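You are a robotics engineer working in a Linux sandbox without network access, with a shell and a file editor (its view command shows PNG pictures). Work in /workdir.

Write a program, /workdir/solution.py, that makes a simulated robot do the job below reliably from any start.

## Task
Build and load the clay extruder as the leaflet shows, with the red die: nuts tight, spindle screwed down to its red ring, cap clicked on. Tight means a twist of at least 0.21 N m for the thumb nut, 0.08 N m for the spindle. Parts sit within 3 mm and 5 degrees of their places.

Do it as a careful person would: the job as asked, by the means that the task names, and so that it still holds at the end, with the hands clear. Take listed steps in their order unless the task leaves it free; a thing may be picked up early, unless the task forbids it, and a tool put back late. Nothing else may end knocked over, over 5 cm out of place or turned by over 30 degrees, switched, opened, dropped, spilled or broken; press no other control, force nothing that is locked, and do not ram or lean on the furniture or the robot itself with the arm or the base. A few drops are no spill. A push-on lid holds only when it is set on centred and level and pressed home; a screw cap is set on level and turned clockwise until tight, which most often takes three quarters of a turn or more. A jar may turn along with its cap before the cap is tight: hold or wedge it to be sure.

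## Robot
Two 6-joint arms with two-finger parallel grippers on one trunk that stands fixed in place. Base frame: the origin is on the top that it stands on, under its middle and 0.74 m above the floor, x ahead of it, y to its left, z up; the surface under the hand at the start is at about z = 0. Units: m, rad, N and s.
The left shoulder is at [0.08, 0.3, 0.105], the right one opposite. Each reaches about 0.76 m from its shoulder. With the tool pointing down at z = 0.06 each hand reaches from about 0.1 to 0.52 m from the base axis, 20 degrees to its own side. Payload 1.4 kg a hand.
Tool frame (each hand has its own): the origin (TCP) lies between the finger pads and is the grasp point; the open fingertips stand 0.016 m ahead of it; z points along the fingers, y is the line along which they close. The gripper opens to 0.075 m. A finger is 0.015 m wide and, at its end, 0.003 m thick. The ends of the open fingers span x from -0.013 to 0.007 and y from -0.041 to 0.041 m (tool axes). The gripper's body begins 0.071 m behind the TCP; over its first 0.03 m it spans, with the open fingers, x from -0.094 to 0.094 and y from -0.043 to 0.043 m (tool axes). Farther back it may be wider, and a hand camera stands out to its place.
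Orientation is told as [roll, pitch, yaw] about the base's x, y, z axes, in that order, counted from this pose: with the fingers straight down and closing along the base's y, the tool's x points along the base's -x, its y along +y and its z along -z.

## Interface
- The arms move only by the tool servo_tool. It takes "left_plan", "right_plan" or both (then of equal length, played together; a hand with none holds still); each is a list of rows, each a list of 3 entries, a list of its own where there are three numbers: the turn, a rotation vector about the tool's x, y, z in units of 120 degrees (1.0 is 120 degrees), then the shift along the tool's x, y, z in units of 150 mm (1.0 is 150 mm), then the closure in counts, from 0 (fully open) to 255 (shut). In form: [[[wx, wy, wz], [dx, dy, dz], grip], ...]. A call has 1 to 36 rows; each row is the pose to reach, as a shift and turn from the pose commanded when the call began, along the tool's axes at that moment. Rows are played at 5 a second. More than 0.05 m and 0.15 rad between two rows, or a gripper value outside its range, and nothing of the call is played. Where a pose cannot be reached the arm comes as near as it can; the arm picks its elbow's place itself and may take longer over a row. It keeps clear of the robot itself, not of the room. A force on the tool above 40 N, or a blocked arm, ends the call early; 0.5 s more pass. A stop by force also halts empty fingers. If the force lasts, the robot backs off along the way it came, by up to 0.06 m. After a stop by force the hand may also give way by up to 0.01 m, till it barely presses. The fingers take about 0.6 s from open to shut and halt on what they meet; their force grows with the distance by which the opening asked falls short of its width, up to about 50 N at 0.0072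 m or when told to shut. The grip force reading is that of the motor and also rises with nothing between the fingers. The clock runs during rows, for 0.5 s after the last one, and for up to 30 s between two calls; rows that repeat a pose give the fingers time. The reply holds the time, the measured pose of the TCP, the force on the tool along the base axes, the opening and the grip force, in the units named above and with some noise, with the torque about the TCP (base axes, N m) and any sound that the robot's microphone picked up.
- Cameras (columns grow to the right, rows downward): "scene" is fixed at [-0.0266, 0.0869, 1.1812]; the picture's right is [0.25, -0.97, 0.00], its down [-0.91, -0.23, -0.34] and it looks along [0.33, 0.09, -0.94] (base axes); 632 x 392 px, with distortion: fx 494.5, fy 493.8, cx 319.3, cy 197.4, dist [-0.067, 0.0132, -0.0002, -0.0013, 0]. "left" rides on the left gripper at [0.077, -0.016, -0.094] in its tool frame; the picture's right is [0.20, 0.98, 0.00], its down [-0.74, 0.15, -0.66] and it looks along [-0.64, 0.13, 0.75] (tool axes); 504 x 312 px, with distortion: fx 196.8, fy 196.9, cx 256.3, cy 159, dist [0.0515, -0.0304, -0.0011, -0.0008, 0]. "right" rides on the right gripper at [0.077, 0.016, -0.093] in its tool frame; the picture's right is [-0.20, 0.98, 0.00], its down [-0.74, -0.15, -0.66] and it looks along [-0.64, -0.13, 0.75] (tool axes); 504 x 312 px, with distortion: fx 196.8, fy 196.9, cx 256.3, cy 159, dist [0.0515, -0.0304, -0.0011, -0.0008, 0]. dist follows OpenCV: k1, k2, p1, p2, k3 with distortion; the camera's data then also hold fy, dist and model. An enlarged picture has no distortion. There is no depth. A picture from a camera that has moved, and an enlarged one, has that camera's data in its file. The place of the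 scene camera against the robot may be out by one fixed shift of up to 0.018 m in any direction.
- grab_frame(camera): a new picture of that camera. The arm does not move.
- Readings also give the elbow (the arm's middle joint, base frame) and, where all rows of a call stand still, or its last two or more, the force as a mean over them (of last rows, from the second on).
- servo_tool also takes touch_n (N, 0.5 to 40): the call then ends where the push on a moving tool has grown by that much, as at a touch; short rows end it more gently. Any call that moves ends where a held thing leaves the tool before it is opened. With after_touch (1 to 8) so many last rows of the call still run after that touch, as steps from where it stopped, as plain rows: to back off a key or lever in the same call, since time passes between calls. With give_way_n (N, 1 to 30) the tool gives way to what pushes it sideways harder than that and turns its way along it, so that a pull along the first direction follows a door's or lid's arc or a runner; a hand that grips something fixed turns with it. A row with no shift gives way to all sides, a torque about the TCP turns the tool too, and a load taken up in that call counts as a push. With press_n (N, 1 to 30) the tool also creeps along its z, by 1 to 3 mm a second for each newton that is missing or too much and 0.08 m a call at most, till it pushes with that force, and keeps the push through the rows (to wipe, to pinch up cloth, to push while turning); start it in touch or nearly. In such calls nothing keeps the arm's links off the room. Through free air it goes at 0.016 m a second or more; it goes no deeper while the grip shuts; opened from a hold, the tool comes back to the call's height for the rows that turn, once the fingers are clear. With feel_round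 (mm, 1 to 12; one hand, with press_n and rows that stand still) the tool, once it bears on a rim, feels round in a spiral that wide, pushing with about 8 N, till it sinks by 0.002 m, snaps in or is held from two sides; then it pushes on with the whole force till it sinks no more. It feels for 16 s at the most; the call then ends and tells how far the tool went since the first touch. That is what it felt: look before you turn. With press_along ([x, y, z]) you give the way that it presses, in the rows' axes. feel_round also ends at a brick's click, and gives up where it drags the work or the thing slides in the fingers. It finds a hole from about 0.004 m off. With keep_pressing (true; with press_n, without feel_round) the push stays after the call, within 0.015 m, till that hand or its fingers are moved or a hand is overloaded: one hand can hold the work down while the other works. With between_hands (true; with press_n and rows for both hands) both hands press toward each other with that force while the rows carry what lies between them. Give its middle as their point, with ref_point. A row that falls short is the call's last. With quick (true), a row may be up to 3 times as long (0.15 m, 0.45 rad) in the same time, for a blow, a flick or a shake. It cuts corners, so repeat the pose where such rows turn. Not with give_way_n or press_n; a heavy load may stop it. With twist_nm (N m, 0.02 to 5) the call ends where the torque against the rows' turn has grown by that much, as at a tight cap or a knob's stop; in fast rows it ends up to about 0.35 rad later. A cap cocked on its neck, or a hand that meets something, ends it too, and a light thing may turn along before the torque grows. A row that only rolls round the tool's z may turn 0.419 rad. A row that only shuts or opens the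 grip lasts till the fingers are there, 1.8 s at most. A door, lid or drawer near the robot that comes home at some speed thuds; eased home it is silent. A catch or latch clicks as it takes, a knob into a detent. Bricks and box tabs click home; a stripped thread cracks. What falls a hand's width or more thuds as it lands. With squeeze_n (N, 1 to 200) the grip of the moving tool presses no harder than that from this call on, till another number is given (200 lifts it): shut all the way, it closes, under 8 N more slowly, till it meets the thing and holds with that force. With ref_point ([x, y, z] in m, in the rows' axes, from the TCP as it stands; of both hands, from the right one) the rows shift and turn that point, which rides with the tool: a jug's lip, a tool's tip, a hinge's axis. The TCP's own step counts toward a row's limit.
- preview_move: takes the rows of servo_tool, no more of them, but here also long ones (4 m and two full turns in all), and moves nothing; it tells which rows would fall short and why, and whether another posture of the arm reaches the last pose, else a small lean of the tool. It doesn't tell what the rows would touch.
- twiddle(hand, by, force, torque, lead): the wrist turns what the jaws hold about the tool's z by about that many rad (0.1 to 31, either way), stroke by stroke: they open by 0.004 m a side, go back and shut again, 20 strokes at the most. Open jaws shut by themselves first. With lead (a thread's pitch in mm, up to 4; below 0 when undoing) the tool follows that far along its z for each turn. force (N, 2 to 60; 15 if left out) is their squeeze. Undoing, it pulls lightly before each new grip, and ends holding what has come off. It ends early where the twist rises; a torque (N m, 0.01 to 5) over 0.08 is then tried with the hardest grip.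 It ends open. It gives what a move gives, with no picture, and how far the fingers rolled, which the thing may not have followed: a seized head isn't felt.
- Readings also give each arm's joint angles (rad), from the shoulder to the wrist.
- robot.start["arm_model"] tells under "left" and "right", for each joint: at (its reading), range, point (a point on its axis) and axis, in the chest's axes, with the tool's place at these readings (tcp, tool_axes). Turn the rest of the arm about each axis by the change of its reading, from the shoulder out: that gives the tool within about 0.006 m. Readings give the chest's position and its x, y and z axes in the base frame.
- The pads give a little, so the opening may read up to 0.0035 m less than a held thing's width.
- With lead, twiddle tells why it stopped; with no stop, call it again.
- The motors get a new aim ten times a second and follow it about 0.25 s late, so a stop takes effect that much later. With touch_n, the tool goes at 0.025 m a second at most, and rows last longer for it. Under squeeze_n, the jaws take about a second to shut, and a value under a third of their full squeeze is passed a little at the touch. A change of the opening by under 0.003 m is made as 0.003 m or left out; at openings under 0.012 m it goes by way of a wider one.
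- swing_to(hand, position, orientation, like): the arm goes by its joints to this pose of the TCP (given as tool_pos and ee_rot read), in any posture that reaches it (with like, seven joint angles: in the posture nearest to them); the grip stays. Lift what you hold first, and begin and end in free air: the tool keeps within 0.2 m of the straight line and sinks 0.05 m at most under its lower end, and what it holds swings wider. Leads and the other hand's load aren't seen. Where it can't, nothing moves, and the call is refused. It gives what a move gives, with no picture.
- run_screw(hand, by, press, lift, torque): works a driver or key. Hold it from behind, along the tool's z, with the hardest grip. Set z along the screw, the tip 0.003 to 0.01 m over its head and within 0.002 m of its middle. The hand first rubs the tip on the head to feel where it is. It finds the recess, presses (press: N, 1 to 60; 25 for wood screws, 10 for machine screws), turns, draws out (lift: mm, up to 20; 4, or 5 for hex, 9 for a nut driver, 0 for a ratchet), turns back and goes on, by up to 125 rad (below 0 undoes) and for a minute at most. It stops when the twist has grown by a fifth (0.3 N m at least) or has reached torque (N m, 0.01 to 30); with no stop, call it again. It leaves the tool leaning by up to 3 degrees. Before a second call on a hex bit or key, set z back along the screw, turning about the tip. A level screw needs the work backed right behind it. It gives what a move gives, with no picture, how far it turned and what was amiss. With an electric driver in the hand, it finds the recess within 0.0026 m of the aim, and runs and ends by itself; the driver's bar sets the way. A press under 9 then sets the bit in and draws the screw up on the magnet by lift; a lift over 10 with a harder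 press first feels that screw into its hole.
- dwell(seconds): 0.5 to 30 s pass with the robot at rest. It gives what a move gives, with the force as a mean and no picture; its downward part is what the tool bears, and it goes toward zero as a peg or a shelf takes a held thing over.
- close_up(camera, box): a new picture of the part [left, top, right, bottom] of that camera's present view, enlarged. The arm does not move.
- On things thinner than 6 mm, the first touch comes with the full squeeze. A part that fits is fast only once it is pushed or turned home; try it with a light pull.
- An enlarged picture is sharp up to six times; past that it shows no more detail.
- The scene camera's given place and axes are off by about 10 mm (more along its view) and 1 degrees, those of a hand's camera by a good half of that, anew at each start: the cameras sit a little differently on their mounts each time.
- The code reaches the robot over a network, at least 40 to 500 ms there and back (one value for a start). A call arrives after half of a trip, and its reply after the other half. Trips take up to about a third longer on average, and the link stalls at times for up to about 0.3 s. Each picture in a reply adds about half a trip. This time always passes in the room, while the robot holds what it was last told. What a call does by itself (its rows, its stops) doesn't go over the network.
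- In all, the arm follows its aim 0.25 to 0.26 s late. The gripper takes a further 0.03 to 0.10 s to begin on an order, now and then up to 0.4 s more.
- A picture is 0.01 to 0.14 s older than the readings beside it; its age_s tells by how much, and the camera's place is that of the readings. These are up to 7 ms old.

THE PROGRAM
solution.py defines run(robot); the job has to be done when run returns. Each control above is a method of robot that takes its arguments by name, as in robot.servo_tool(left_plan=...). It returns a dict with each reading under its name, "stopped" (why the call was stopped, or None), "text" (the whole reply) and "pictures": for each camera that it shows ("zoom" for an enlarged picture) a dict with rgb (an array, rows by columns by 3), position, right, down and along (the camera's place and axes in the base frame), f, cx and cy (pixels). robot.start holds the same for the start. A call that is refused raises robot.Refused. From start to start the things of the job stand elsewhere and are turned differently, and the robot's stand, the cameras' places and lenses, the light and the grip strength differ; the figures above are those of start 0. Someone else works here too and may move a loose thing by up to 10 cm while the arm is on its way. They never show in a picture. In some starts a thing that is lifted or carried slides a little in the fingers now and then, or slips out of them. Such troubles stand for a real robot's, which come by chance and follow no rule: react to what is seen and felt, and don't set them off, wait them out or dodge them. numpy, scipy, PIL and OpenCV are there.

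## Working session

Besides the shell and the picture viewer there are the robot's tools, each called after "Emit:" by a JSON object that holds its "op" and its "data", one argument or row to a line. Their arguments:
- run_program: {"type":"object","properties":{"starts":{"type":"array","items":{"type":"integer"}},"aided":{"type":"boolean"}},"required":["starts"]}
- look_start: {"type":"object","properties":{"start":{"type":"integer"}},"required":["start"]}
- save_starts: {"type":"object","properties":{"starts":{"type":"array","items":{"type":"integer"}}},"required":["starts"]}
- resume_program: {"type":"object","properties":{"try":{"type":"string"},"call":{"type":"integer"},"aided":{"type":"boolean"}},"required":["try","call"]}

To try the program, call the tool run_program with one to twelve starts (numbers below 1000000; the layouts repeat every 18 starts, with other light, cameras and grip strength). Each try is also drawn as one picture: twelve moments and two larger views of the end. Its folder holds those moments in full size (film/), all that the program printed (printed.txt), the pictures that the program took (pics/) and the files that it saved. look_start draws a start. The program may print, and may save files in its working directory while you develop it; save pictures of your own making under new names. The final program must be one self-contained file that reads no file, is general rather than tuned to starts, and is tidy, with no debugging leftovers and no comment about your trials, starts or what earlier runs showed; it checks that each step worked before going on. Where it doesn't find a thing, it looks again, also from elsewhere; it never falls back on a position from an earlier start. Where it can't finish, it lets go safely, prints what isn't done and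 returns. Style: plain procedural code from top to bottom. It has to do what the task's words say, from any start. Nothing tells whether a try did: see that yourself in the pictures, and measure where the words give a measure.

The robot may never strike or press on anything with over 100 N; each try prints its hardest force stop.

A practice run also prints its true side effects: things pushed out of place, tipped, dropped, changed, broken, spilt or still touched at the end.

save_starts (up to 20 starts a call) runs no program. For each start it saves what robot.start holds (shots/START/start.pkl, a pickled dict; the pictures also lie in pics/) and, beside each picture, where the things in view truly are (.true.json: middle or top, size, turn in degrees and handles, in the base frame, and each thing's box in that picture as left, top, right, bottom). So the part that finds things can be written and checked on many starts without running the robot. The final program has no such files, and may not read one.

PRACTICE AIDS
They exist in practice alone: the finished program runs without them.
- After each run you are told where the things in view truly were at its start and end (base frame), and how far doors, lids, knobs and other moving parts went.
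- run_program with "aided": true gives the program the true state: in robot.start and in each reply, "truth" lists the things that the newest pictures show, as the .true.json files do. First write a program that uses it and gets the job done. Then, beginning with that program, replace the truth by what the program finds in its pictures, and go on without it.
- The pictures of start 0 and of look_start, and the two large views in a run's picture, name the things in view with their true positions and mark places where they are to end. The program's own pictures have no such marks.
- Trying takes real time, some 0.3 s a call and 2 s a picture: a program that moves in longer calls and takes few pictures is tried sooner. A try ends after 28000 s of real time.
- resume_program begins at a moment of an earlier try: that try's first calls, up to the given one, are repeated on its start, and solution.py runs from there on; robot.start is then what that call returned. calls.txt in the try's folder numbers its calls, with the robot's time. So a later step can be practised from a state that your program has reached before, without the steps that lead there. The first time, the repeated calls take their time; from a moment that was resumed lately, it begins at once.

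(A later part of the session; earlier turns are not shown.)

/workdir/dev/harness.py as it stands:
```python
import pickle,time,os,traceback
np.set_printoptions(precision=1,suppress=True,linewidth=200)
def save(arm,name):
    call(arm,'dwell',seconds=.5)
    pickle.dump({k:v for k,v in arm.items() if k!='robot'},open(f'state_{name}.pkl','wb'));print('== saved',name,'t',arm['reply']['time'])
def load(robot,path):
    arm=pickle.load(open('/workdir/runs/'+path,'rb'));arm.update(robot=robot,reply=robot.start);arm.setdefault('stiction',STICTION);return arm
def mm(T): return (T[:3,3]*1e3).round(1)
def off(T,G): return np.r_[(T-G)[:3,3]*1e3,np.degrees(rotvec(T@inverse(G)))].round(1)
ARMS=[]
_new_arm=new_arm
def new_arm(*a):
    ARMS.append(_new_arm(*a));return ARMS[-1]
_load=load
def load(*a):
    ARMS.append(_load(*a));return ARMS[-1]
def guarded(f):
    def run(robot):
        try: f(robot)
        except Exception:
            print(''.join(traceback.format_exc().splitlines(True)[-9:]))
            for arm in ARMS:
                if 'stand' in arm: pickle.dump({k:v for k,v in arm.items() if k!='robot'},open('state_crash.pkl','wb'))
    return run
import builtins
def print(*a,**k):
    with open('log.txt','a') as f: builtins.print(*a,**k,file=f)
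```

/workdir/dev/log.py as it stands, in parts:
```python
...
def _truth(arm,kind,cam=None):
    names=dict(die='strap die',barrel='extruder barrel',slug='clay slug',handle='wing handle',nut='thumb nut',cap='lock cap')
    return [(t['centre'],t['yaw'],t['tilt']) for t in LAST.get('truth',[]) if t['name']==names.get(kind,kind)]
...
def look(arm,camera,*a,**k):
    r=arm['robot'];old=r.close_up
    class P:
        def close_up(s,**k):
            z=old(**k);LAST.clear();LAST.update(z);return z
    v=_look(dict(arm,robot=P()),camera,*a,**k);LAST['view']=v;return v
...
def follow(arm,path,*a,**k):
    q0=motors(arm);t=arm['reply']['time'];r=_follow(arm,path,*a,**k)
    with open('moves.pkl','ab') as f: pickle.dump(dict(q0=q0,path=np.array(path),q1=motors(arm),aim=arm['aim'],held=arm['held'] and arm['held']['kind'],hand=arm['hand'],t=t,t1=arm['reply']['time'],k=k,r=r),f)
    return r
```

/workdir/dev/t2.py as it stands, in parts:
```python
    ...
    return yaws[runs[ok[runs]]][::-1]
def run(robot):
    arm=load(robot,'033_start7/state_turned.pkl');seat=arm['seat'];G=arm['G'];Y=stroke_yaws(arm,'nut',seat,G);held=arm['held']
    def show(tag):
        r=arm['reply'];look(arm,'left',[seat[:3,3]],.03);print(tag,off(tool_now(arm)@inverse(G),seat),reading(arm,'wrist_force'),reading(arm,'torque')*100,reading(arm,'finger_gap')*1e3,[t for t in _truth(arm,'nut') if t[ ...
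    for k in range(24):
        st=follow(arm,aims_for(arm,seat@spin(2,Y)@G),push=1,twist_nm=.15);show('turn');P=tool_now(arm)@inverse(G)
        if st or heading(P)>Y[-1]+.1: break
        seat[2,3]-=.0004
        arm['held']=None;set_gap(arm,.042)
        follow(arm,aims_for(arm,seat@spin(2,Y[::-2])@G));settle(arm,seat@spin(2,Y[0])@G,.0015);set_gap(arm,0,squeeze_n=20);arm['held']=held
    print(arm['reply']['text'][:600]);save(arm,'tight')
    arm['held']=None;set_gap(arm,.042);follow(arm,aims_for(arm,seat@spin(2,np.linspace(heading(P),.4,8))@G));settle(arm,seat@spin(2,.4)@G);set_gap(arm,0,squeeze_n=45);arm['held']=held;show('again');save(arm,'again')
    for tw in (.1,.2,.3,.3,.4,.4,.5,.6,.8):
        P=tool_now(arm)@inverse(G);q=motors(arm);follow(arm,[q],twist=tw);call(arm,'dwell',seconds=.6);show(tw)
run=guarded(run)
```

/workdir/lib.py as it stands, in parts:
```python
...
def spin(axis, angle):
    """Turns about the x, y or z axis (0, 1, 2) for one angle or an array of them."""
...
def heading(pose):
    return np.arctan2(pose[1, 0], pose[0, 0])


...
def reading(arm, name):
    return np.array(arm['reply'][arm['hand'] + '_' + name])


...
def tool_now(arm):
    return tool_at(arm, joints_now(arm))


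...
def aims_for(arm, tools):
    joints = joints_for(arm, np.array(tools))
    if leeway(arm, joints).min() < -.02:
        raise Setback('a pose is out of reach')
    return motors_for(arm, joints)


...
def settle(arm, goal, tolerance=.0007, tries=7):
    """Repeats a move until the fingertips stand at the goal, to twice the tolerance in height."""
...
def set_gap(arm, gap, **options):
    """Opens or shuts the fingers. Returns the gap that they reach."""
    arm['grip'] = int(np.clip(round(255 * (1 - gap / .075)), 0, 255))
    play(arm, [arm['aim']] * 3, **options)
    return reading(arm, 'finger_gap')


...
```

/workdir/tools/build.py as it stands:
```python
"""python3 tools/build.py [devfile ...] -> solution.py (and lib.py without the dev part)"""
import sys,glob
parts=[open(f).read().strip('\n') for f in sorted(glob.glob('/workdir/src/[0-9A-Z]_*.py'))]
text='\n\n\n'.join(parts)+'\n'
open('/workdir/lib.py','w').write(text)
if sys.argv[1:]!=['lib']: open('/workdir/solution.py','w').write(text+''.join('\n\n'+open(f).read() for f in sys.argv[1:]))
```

Emit:
{"op": "resume_program", "data": {
  "try": "033_start7",
  "call": 492,
  "aided": true
}}

```text
start 7: the program ran to its end; ended at 1197 s after 112 calls; force stops 0; side effects: extruder nut is still touched; picture: runs/034_start7/film.png
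truly, at the start (base frame, m): strap die middle [0.232, 0.298, 0.008], turned -24.0 degrees; extruder barrel middle [0.149, 0.429, 0.043], turned 46.0 degrees; clay slug middle [0.473, 0.282, 0.015], turned -59.0 degrees; clay slug middle [0.362, 0.603, 0.015], turned -4.0 degrees; piston middle [0.463, 0.561, 0.018], turned 74.0 degrees; crosshead middle [0.158, 0.078, 0.007], turned -6.0 degrees; wing handle middle [0.207, 0.179, 0.009], turned -36.0 degrees; thumb nut middle [0.464, 0.361, 0.008], turned 102.0 degrees; thumb nut middle [0.311, 0.169, 0.008], turned 78.0 degrees; spindle middle [0.524, 0.174, 0.013], turned 5.0 degrees; lock cap middle [0.274, 0.073, 0.009], turned 115.0 degrees; long ware board middle [0.48, -0.2, 0.006], turned -88.0 degrees; star die middle [0.255, 0.43, 0.008], turned -70.0 degrees; spindle block middle [0.425, 0.1, 0.017], turned -90.0 degrees; leaflet middle [0.636, 0.525, 0.133], turned -89.0 degrees; coil die middle [0.265, 0.61, 0.008], turned -70.0 degrees
truly, at the end (base frame, m): strap die middle [0.36, 0.3, 0.06], turned 87.0 degrees; extruder barrel middle [0.361, 0.3, 0.105], turned -44.0 degrees; piston middle [0.36, 0.3, 0.146], turned 44.0 degrees; crosshead middle [0.36, 0.3, 0.174], turned 89.0 degrees; wing handle middle [0.207, 0.179, 0.009], turned -36.0 degrees; thumb nut middle [0.36, 0.356, 0.189], turned -157.0 degrees; thumb nut middle [0.311, 0.169, 0.008], turned 78.0 degrees; spindle middle [0.524, 0.174, 0.013], turned 5.0 degrees; lock cap middle [0.274, 0.073, 0.009], turned 115.0 degrees; star die middle [0.255, 0.43, 0.008], turned -70.0 degrees; spindle block middle [0.425, 0.1, 0.017], turned -90.0 degrees; coil die middle [0.265, 0.61, 0.008], turned -70.0 degrees; leaflet middle [0.636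, 0.525, 0.133], turned -89.0 degrees
```

```bash
cd /workdir && cat $(ls -d runs/* | tail -1)/log.txt
```

```text
turn [ -2.3  -0.6  -0.7  -0.6   0.4 -59.7] [ 0.  -0.2  0. ] [-8. 21.  3.] 27.2 [([0.36, 0.356, 0.194], -37.0, 0)] None None
turn [ -1.2  -2.1  -0.8  -0.8   0.2 -59.6] [0.6 0.2 0.6] [-9.  8.  1.] 27.2 [([0.36, 0.356, 0.194], -172.0, 0)] None None
turn [ -1.3  -1.8  -0.7  -0.8   0.1 -59.6] [ 0.5 -0.3 -0.4] [-10.  14.   2.] 27.2 [([0.36, 0.356, 0.193], 53.0, 0)] None None
turn [ -1.4  -1.8  -1.   -0.8   0.1 -60. ] [ 0.8  0.6 -1. ] [-7. 16. -6.] 27.2 [([0.36, 0.356, 0.193], -83.0, 0)] None None
turn [ -1.9  -0.7  -0.7  -0.6   0.2 -59.6] [ 0.1 -0.1  0.5] [-6. 17. -1.] 27.2 [([0.36, 0.356, 0.192], 142.0, 0)] None None
turn [ -1.5  -1.9  -0.6  -0.6  -0.  -59.9] [-0.7  0.   0.2] [-9. 11. -5.] 27.2 [([0.36, 0.356, 0.192], 7.0, 0)] None None
turn [ -1.4  -1.8  -0.9  -0.6  -0.  -59.9] [-1.7 -1.  -0.2] [-7.  9.  0.] 27.2 [([0.36, 0.356, 0.192], -128.0, 0)] None None
turn [ -1.9  -0.8   0.1  -0.5   0.2 -59.9] [0.3 1.1 0.7] [-4.  7. -2.] 27.2 [([0.36, 0.356, 0.191], 97.0, 0)] None None
turn [ -1.7  -1.6  -0.8  -1.    0.4 -60.1] [1.2 1.7 0.7] [-8. 17.  1.] 27.2 [([0.36, 0.356, 0.191], -38.0, 0)] None None
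turn [ -1.7  -1.1  -0.8  -0.8   0.4 -59.9] [ 0.7 -0.4 -0.2] [-3. 17. -4.] 27.2 [([0.36, 0.356, 0.19], -173.0, 0)] None None
turn [ -1.5  -1.6  -0.7  -1.    0.2 -60.1] [-1.2 -0.2  0.3] [ 1. 11.  1.] 27.2 [([0.36, 0.356, 0.19], 52.0, 0)] None None
turn [ -1.2  -1.7  -1.   -0.8  -0.3 -59.9] [-2.2 -0.7  0.4] [-3. 11. -1.] 27.2 [([0.36, 0.356, 0.189], -83.0, 0)] None None
turn [ 0.3 -1.6 -0.1 -1.1 -0.2  1.9] [ 0.3 -0.7 -0.5] [ 8.  1. -1.] 27.2 [([0.36, 0.356, 0.189], -155.0, 0)] None None
time: 1141.5
left_tool_pos: [0.3585, 0.3584, 0.2119]
left_ee_rot: [0.042, -0.541, -0.019]
left_wrist_force: [0.3, -0.7, -0.5]
left_torque: [0.08, 0.01, -0.01]
left_finger_gap: 0.0272
left_grip_force: 17.8
left_joint angles: [-0.206, -0.162, 0.0, 1.672, 1.096, 1.496, -0.194]
left_elbow: [0.0381, 0.2949, 0.3659]
right_tool_pos: [-0.0135, -0.5152, 0.3328]
right_ee_rot: [-0.004, -0.844, -1.895]
right_wrist_force: [-0.1, 0.8, 0.0]
right_torque: [0.0, 0.01, -0.01]
right_finger_gap: 0.0752
right_grip_force: 0.1
right_joint angles: [-1.899, -0.457, 0.0, 1.454, 1.3, 1.573, -0.002]
right_elbow: [0.091, 
== saved tight t 1143.7
again [ 0.4 -0.6 -0.4 -0.2  0.1 23.1] [ 0.6 -1.   0.3] [-7.  2. -3.] 28.8 [([0.36, 0.356, 0.189], -155.0, 0)] None None
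== saved again t 1160.1
0.1 [ 0.5 -1.5 -0.4 -0.1  0.1 23. ] [-1.6 -0.1 -2.3] [ -7. -14.   1.] 28.8 [([0.36, 0.356, 0.189], -155.0, 0)] None None
0.2 [ 0.5 -1.9 -0.4 -0.2  0.1 22.9] [ 0.3  0.4 -1.7] [-8. -9.  9.] 28.8 [([0.36, 0.356, 0.189], -155.0, 0)] None None
0.3 [ 0.5 -2.3 -0.3 -0.3  0.  22.8] [ 0.1  1.3 -2.6] [-16. -11.  15.] 28.8 [([0.36, 0.356, 0.189], -155.0, 0)] None None
0.3 [ 0.5 -2.3 -0.3 -0.3  0.  22.7] [-0.3 -0.3 -1.4] [-17. -11.  16.] 28.8 [([0.36, 0.356, 0.189], -155.0, 0)] None None
0.4 [ 0.5 -2.5 -0.4 -0.3  0.  22.5] [ 0.4  0.8 -0.1] [-25. -17.  20.] 28.8 [([0.36, 0.356, 0.189], -155.0, 0)] None None
0.4 [ 0.5 -2.7 -0.3 -0.3  0.1 22.1] [-0.6  1.8 -1.6] [-29. -18.  21.] 28.8 [([0.36, 0.356, 0.189], -156.0, 0)] None None
0.5 [ 0.5 -2.9 -0.4 -0.2  0.2 21.4] [ 0.1  1.4 -0.8] [-25. -19.  28.] 29.2 [([0.36, 0.356, 0.189], -156.0, 0)] None None
0.6 [ 0.4 -3.1 -0.5  0.   0.3 19.9] [-1.3  1.4 -3.2] [-32. -27.  23.] 29.2 [([0.36, 0.356, 0.189], -157.0, 0)] None None
0.8 [-0.1 -3.2 -0.4  0.6  0.6 17. ] [-0.2  2.7  0.1] [-30. -18.  25.] 28.8 [([0.36, 0.356, 0.189], -157.0, 0)] None None
```

```bash
cd /workdir
grep dwell runs/034_start7/calls.txt | tail -11 | head -3; python3 - <<'E'
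s=open('/workdir/dev/t2.py').read()
s=s[:s.index('def run')]+'''def run(robot):
    arm=load(robot,'034_start7/state_again.pkl');seat=arm['seat'];G=arm['G'];held=arm['held']
    old=robot.servo_tool
    class R:
        def __getattr__(s,n): return getattr(robot,n)
        def servo_tool(s,**k):
            r=old(**k)
            if 'twist_nm' in k: print('   ',r['stopped'],r['left_torque'],r['left_wrist_force'],[x for x in r if not x.startswith(('left','right','chest'))],r['text'][:150].split('time')[0])
            return r
    arm['robot']=R()
    def show(tag):
        look(arm,'left',[seat[:3,3]],.03);print(tag,off(tool_now(arm)@inverse(G),seat),reading(arm,'torque')*100,reading(arm,'finger_gap')*1e3,[t for t in _truth(arm,'nut') if t[0][2]>.1])
    for tw in (.2,.3,.4,.5,.7,.9):
        st=follow(arm,aims_for(arm,seat@spin(2,np.linspace(.4,-.2,31)[1:])@G),twist_nm=tw);show(tw);P=tool_now(arm)@inverse(G)
        arm['held']=None;set_gap(arm,.042);follow(arm,aims_for(arm,seat@spin(2,np.linspace(heading(P),.4,8))@G));settle(arm,seat@spin(2,.4)@G);set_gap(arm,0,squeeze_n=45);arm['held']=held
run=guarded(run)
'''
open('/workdir/dev/t2.py','w').write(s)
E
python3 tools/build.py dev/harness.py dev/log.py dev/t2.py
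```

```text
568 1143.7 s dwell
577 1160.1 s dwell
579 1163.5 s dwell
```

Emit:
{"op": "resume_program", "data": {
  "try": "034_start7",
  "call": 577,
  "aided": true
}}

```text
start 7: the program ran to its end; ended at 1259 s after 34 calls; force stops 0; side effects: extruder nut is still touched; picture: runs/035_start7/film.png
truly, at the start (base frame, m): strap die middle [0.232, 0.298, 0.008], turned -24.0 degrees; extruder barrel middle [0.149, 0.429, 0.043], turned 46.0 degrees; clay slug middle [0.473, 0.282, 0.015], turned -59.0 degrees; clay slug middle [0.362, 0.603, 0.015], turned -4.0 degrees; piston middle [0.463, 0.561, 0.018], turned 74.0 degrees; crosshead middle [0.158, 0.078, 0.007], turned -6.0 degrees; wing handle middle [0.207, 0.179, 0.009], turned -36.0 degrees; thumb nut middle [0.464, 0.361, 0.008], turned 102.0 degrees; thumb nut middle [0.311, 0.169, 0.008], turned 78.0 degrees; spindle middle [0.524, 0.174, 0.013], turned 5.0 degrees; lock cap middle [0.274, 0.073, 0.009], turned 115.0 degrees; long ware board middle [0.48, -0.2, 0.006], turned -88.0 degrees; star die middle [0.255, 0.43, 0.008], turned -70.0 degrees; spindle block middle [0.425, 0.1, 0.017], turned -90.0 degrees; leaflet middle [0.636, 0.525, 0.133], turned -89.0 degrees; coil die middle [0.265, 0.61, 0.008], turned -70.0 degrees
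truly, at the end (base frame, m): strap die middle [0.36, 0.3, 0.06], turned 87.0 degrees; extruder barrel middle [0.361, 0.3, 0.105], turned -44.0 degrees; piston middle [0.36, 0.3, 0.146], turned 44.0 degrees; crosshead middle [0.36, 0.3, 0.174], turned 89.0 degrees; wing handle middle [0.207, 0.179, 0.009], turned -36.0 degrees; thumb nut middle [0.36, 0.356, 0.189], turned -166.0 degrees; thumb nut middle [0.311, 0.169, 0.008], turned 78.0 degrees; spindle middle [0.524, 0.174, 0.013], turned 5.0 degrees; lock cap middle [0.274, 0.073, 0.009], turned 115.0 degrees; star die middle [0.255, 0.43, 0.008], turned -70.0 degrees; spindle block middle [0.425, 0.1, 0.017], turned -90.0 degrees; coil die middle [0.265, 0.61, 0.008], turned -70.0 degrees; leaflet middle [0.636, 0.525, 0.133], turned -89.0 degrees
```

```bash
cd /workdir && cat $(ls -d runs/* | tail -1)/log.txt
```

```text
    stopped in row 21 (left hand): the torque grew by the amount asked; the commanded pose is now the measured one [-0.09, -0.09, 0.05] [-1.0, -0.2, 0.3] ['stopped', 'text', 'time', 'stopped in row 21 (left hand)', 'truth', 'pictures'] 
0.2 [-1.2 -1.4 -0.4 -0.7  0.7  2.3] [-8.  2. -1.] 26.8 [([0.36, 0.356, 0.189], -156.0, 0)]
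    stopped in row 21 (left hand): the torque grew by the amount asked; the commanded pose is now the measured one [-0.01, -0.03, 0.04] [-0.4, -0.3, -0.2] ['stopped', 'text', 'time', 'stopped in row 21 (left hand)', 'truth', 'pictures'] 
0.3 [-0.1 -1.2 -0.3 -0.8  0.5  1.6] [-1.  4.  6.] 26.8 [([0.36, 0.356, 0.189], -157.0, 0)]
    stopped in row 24 (left hand): the torque grew by the amount asked; the commanded pose is now the measured one [-0.02, -0.07, 0.05] [-0.1, 0.1, 0.1] ['stopped', 'text', 'time', 'stopped in row 24 (left hand)', 'truth', 'pictures'] 
0.4 [-0.  -1.  -0.1 -1.1  0.6 -1.3] [-2. -1.  3.] 26.8 [([0.36, 0.356, 0.189], -159.0, 0)]
    stopped in row 27 (left hand): the torque grew by the amount asked; the commanded pose is now the measured one [-0.13, 0.17, 0.04] [0.1, 0.9, 0.1] ['stopped', 'text', 'time', 'stopped in row 27 (left hand)', 'truth', 'pictures'] 
0.5 [-0.2 -1.5 -0.6 -1.1  0.4 -3.6] [-9.  6.  3.] 26.8 [([0.36, 0.356, 0.189], -161.0, 0)]
    None [-0.36, 0.1, 0.36] [0.1, -1.2, -1.0] ['stopped', 'text', 'time', 'truth', 'pictures'] 
0.7 [ 0.1 -1.5  0.  -1.3  0.  -8.4] [-36.  10.  36.] 26.8 [([0.36, 0.356, 0.189], -165.0, 0)]
    None [-0.18, 0.03, 0.3] [0.4, -1.5, -0.5] ['stopped', 'text', 'time', 'truth', 'pictures'] 
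0.9 [ 0.4 -1.7  0.3 -0.9 -0.1 -9.3] [-18.   3.  30.] 26.8 [([0.36, 0.356, 0.189], -166.0, 0)]
```

```bash
cd /workdir && wc -l src/*.py dev/*.py && ls runs | tail -3
```

```text
   63 src/1_geometry.py
   84 src/2_shapes.py
  154 src/3_fit.py
  116 src/4_arm.py
  115 src/5_motion.py
  205 src/6_find.py
  142 src/7_route.py
  102 src/8_calibrate.py
  108 src/9_grasp.py
  207 src/A_handle.py
   21 src/B_job.py
   18 dev/calib.py
   27 dev/harness.py
   45 dev/log.py
   28 dev/settle.py
   16 dev/t1.py
   21 dev/t2.py
   11 dev/t3.py
 1483 total
033_start7
034_start7
035_start7
```

```bash
cd /workdir && cat src/0*.py src/1_geometry.py src/2_shapes.py src/5_motion.py
```

```text
"""Builds and loads the clay extruder.

The scene camera finds the parts and the hand camera calibrates the working arm on the stand. Each part is then
measured by its outline, picked, measured again in the hand, set in its place by sight and touch, and checked.
Poses are 4 x 4 matrices in metres; the shapes of things are given in millimetres.
"""
import cv2
import numpy as np
from numpy.linalg import inv as inverse, norm
from scipy.ndimage import gaussian_filter1d
from scipy.optimize import least_squares
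from scipy.sparse.csgraph import dijkstra
from scipy.spatial import ConvexHull
from scipy.spatial.transform import Rotation


class Setback(Exception):
    """A step did not work; the text says what was seen or felt."""


# ---------------------------------------------------------------- poses

def shift(x=0., y=0., z=0.):
    pose = np.eye(4)
    pose[:3, 3] = x, y, z
    return pose


def spin(axis, angle):
    """Turns about the x, y or z axis (0, 1, 2) for one angle or an array of them."""
    pose = np.zeros(np.shape(angle) + (4, 4)) + np.eye(4)
    i, j = (axis + 1) % 3, (axis + 2) % 3
    pose[..., i, i] = pose[..., j, j] = np.cos(angle)
    pose[..., j, i] = np.sin(angle)
    pose[..., i, j] = -np.sin(angle)
    return pose


def frame(position=(0, 0, 0), turn=(0, 0, 0)):
    pose = shift(*position)
    pose[:3, :3] = Rotation.from_rotvec(turn).as_matrix()
    return pose


def rotvec(pose):
    return Rotation.from_matrix(pose[..., :3, :3].reshape(-1, 3, 3)).as_rotvec().reshape(pose.shape[:-2] + (3,))


def apply(pose, points):
    return np.asarray(points, float) @ pose[:3, :3].T + pose[:3, 3]


def nudged(pose, change, pivot):
    """The pose shifted by change[:3] and turned by change[3:] about the pivot."""
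    return frame(pivot + change[:3], change[3:]) @ shift(*-pivot) @ pose


def heading(pose):
    return np.arctan2(pose[1, 0], pose[0, 0])


def wrapped(angle, period=2 * np.pi):
    return (angle + period / 2) % period - period / 2
# ---------------------------------------------------------------- shapes

COLOURS = dict(table=(190, 165, 125), red=(182, 74, 58), steel=(150, 146, 140), mirror=(140, 126, 106),
               clay=(125, 116, 104), white=(200, 193, 175), blue=(60, 90, 101), black=(60, 60, 58),
               brass=(150, 112, 33), orange=(215, 125, 55), hole=(70, 60, 48), finger=(50, 48, 45),
               green=(55, 140, 80), yellow=(215, 180, 50), wood=(175, 135, 85))


def solid(colour, points, radius=0.):
    """A convex solid. For clearances it counts as its bounding box with corners of that radius."""
    points = np.array(points, float) / 1000
    hull, low, high = ConvexHull(points), points.min(0), points.max(0)
    return dict(colour=colour, points=points[hull.vertices], planes=np.unique(hull.equations.round(6), axis=0),
                middle=(low + high) / 2, half=(high - low) / 2, radius=radius / 1000)


def lathe(colour, profile, x=0, y=0, sides=36, phase=0):
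    """Solid of revolution from (radius, height) pairs."""
    angles = np.arange(sides) * 2 * np.pi / sides + phase
    return solid(colour, [(x + r * np.cos(a), y + r * np.sin(a), z) for r, z in profile for a in angles], max(profile)[0])


def rod(colour, radius, low, high, x=0, y=0, bevel=0, foot=0):
    return lathe(colour, [(radius - foot, low), (radius, low + foot), (radius, high - bevel), (radius - bevel, high)], x, y)


def disc(colour, radius, height, x=0, y=0, sides=36, phase=0):
    return lathe(colour, [(radius, height - .1), (radius, height + .05)], x, y, sides, phase)


def slab(colour, half_x, half_y, low, high, bevel=0):
    return solid(colour, [(i * (half_x - cut), j * (half_y - cut), z) for i in (-1, 1) for j in (-1, 1)
                          for cut, z in ((0, low), (0, high - bevel), (bevel, high))])


def die_shape(colour):
    return [rod(colour, 28, 0, 10, bevel=1), rod(colour, 22.5, 10, 16, bevel=1.5)]


def post_shape(y):
    return [rod('blue', 11, 5.5, 39.5, 0, y), rod('mirror', 7.5, 50.3, 166.7, 0, y), disc('steel', 7.5, 166.7, 0, y),
            rod('steel', 4, 166.7, 196.7, 0, y, bevel=1.3)] + [disc('steel', 6.6, 11.7, x, y * 1.332, 6, np.pi / 6) for x in (-42, 42)]


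POST = .056
SHAPES = {
    'stand': [slab('blue', 55, 88, 0, 5.5), slab('blue', 37.8, 71.8, 39.5, 50.3)] + post_shape(56) + post_shape(-56),
    'die': die_shape('red'),
    'barrel': [rod('table', 28.5, 0, 84.9), disc('steel', 28.5, 85), disc('hole', 23.5, 85.05)],
    'slug': [rod('clay', 21, 0, 30, bevel=3, foot=3)],
    'piston': [rod('white', 22.6, 0, 18), rod('steel', 11, 18, 36, bevel=1.5)],
    'crosshead': [slab('blue', 73, 16, 0, 14, bevel=1), disc('hole', 6.2, 14)] + [disc('hole', 4.7, 14, x) for x in (-56, 56)],
    'nut': [rod('brass', 14.8, 4.5, 16), rod('brass', 8.5, 0, 4.5)],
    'spindle': [rod('steel', 6, 18, 58), rod('steel', 6, 0, 14, foot=1.5), rod('red', 6.1, 14, 18), rod('steel', 14, 58, 72),
                rod('steel', 6, 72, 91), rod('steel', 4, 91, 101, bevel=1)],
    'handle': [rod('black', 14, 0, 18), slab('black', 52, 5.8, 2.3, 16)] + [rod('black', 9.9, 0, 18, x, 0, 2, 2) for x in (-52, 52)],
    'cap': [rod('orange', 11, 0, 17, bevel=2.5)],
    'green die': die_shape('green'),
    'yellow die': die_shape('yellow'),
    'block': [slab('wood', 35, 35, 0, 34), disc('hole', 6.5, 34)],
    'bag': [slab('clay', 70, 120, 0, 85, bevel=10)],
    'leaflet': [slab('white', 4, 215, 0, 325)]}
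FINGER = [(16, -6, 6, 2.5), (-11, -28, 6, 7), (-50, -60, 5, 25), (-70, -90, 5, 25)]  # z, x from, x to, thickness
LYING = {'spindle': shift(z=.0125) @ spin(1, np.radians(82)) @ shift(z=-.0505)}
SYMMETRY = {'stand': np.pi, 'crosshead': np.pi, 'handle': np.pi, 'spindle': 2 * np.pi, 'block': np.pi / 2, 'bag': np.pi}


def corners(shape):
    return np.vstack([part['points'] for part in shape])


def middle_of(thing):
    points = corners(SHAPES[thing['kind']])
    return apply(thing['pose'], (points.min(0) + points.max(0)) / 2)


def height_of(kind):
    return corners(SHAPES[kind])[:, 2].max()


def hand_shape(gap):
    body = solid('finger', [(x, y, z) for x in (-94, 8) for y in (-55, 55) for z in (-101, -70)])
    return [body] + [solid('finger', [(x, side * (500 * gap + y), z) for z, low, high, thick in FINGER for x in (low, high)
                                      for y in (0, thick)]) for side in (-1, 1)]
# ---------------------------------------------------------------- moving the soft joints

STICTION = np.array([8, 7, 10, 15, 17, 17]) / 1000  # how far a joint trails its aim, and more for each N m of burden
RUBBING = np.array([0, 2, 1.6, 5, 25, 0]) / 1000
DROOP = np.array([0, .1, .5, 1, 10, 0]) / 1000
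STIFFNESS = np.array([80, 80, 70, 11, 9, 8])
WEIGHTS = dict(die=.3, barrel=1.85, slug=.7, piston=.8, crosshead=1.6, nut=.5, spindle=1., handle=.3, cap=.05)


def new_arm(robot, hand):
    arm = dict(robot=robot, hand=hand, foot=shift(.06, .3 if hand == 'left' else -.3, .105), reply=robot.start, grip=0,
               way=np.zeros(6), errors={name: np.array(value, float) for name, (value, _) in ERRORS.items()},
               lenses=robot.start['pictures'], scene=axes_of(robot.start['pictures']['scene']), things=[], held=None,
               stiction=STICTION, bare=np.zeros((0, 3)), dice=np.random.default_rng(0))
    anchor(arm)
    return arm


def call(arm, control, **arguments):
    """Uses one of the robot's controls, keeps its readings and notes which way each motor last turned."""
    before = motors(arm)
    arm['reply'] = getattr(arm['robot'], control)(**arguments)
    arm['way'] = np.clip(arm['way'] + (motors(arm) - before) / .002, -1, 1)
    return arm['reply']


def anchor(arm):
    """Makes the commanded pose known by commanding the place where the arm stands."""
    arm['aim'] = np.clip(motors(arm), LOW + .01, HIGH - .01)
    tool = arm['foot'] @ links(arm['aim'])[3]
    angles = Rotation.from_matrix((tool @ DOWNWARD)[:3, :3]).as_euler('xyz')
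    call(arm, 'swing_to', hand=arm['hand'], position=tool[:3, 3].tolist(), orientation=angles.tolist())


def divide(start, goal, step=.04, turn=.12):
    """Evenly spaced joint rows from start to goal with no more than this shift and turn of the tool in each."""
    ends = links(np.linspace(start, goal, 21))[3]
    moves = inverse(ends[:-1]) @ ends[1:]
    count = 20 * max(norm(moves[:, :3, 3], axis=1).max() / step, norm(rotvec(moves), axis=1).max() / turn)
    return list(np.linspace(start, goal, int(count) + 2)[1:])


def play(arm, aims, **options):
    """Plays rows of motor angles. Returns why the arm stopped early, or None."""
    aims = list(np.clip(aims, LOW + .002, HIGH - .002))
    aims = [row for a, b in zip([arm['aim']] + aims, aims) for row in divide(a, b, .049, .148)]
    for first in range(0, len(aims), 36):
        batch = aims[first:first + 36]
        moves = inverse(links(arm['aim'])[3]) @ links(batch)[3]
        rows = [[(rotvec(move) / np.radians(120)).tolist(), (move[:3, 3] / .15).tolist(), arm['grip']] for move in moves]
        reply = call(arm, 'servo_tool', **{arm['hand'] + '_plan': rows}, **options)
        arm['aim'] = batch[-1]
        stopped = reply['stopped'] or ('out of reach' if 'out of reach' in reply['text'] else None)
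        if stopped:
            anchor(arm)
            return stopped
    return None


def strain(arm, joints, push, twist):
    """How far the motors must aim beyond the joints to bear the held part, push it down and twist it clockwise."""
    if not arm['held']:
        return np.zeros(6)
    force = np.array([0, 0, WEIGHTS[arm['held']['kind']] - push])
    lever = links(joints)[3][:3, :3] @ middle_of(arm['held'])
    return jacobian(joints).T @ np.r_[force, np.cross(lever, force) - [0, 0, twist]] / STIFFNESS


def follow(arm, path, push=0., twist=0., **options):
    """Moves the motors along a path, leading each joint by its friction so that it arrives, and learns that friction."""
    path = np.array([motors(arm)] + list(path))
    steps, whole, torques = np.diff(path, axis=0), path[-1] - path[0], burden(path[1:])
    ways = np.where(abs(steps) > .002, np.sign(steps), np.sign(whole) * (abs(whole) > .0015))
    plain = np.array([row + strain(arm, row, push, twist) for row in path[1:]]) - DROOP * torques
    aims = list(plain + ways * (arm['stiction'] + RUBBING * abs(torques)))
    stopped = play(arm, aims + [aims[-1]] * 2 + [plain[-1]], **options)
    if not (stopped or push or twist):
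        short = np.clip((path[-1] - motors(arm)) * ways[-1], -.01, .01) * (whole * ways[-1] > .04)
        arm['stiction'] = np.clip(arm['stiction'] + .15 * short, STICTION / 3, STICTION * 2)
    return stopped


def between(start, goal, step=.01):
    """Tool poses along the straight line from start to goal."""
    turn = rotvec(inverse(start) @ goal)
    count = int(max(norm(goal[:3, 3] - start[:3, 3]) / step, norm(turn) / .1)) + 1
    return np.array([shift(*(goal - start)[:3, 3] * share) @ start @ frame(turn=turn * share) for share in np.linspace(0, 1, count + 1)[1:]])


def aims_for(arm, tools):
    joints = joints_for(arm, np.array(tools))
    if leeway(arm, joints).min() < -.02:
        raise Setback('a pose is out of reach')
    return motors_for(arm, joints)


def glide(arm, goal, step=.01, **options):
    """Moves the tool in a straight line."""
    return follow(arm, aims_for(arm, between(tool_now(arm), goal, step)), **options)


def settle(arm, goal, tolerance=.0007, tries=7):
    """Repeats a move until the fingertips stand at the goal, to twice the tolerance in height."""
    for _ in range(tries):
        tool = tool_now(arm)
        if norm((tool - goal)[:3] @ [0, 0, .016, 1] * [1, 1, .5]) < tolerance and norm(rotvec(inverse(goal) @ tool)) < .012:
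            break
        follow(arm, aims_for(arm, [goal]))


def set_gap(arm, gap, **options):
    """Opens or shuts the fingers. Returns the gap that they reach."""
    arm['grip'] = int(np.clip(round(255 * (1 - gap / .075)), 0, 255))
    play(arm, [arm['aim']] * 3, **options)
    return reading(arm, 'finger_gap')cat: 'src/0*.py': No such file or directory
```

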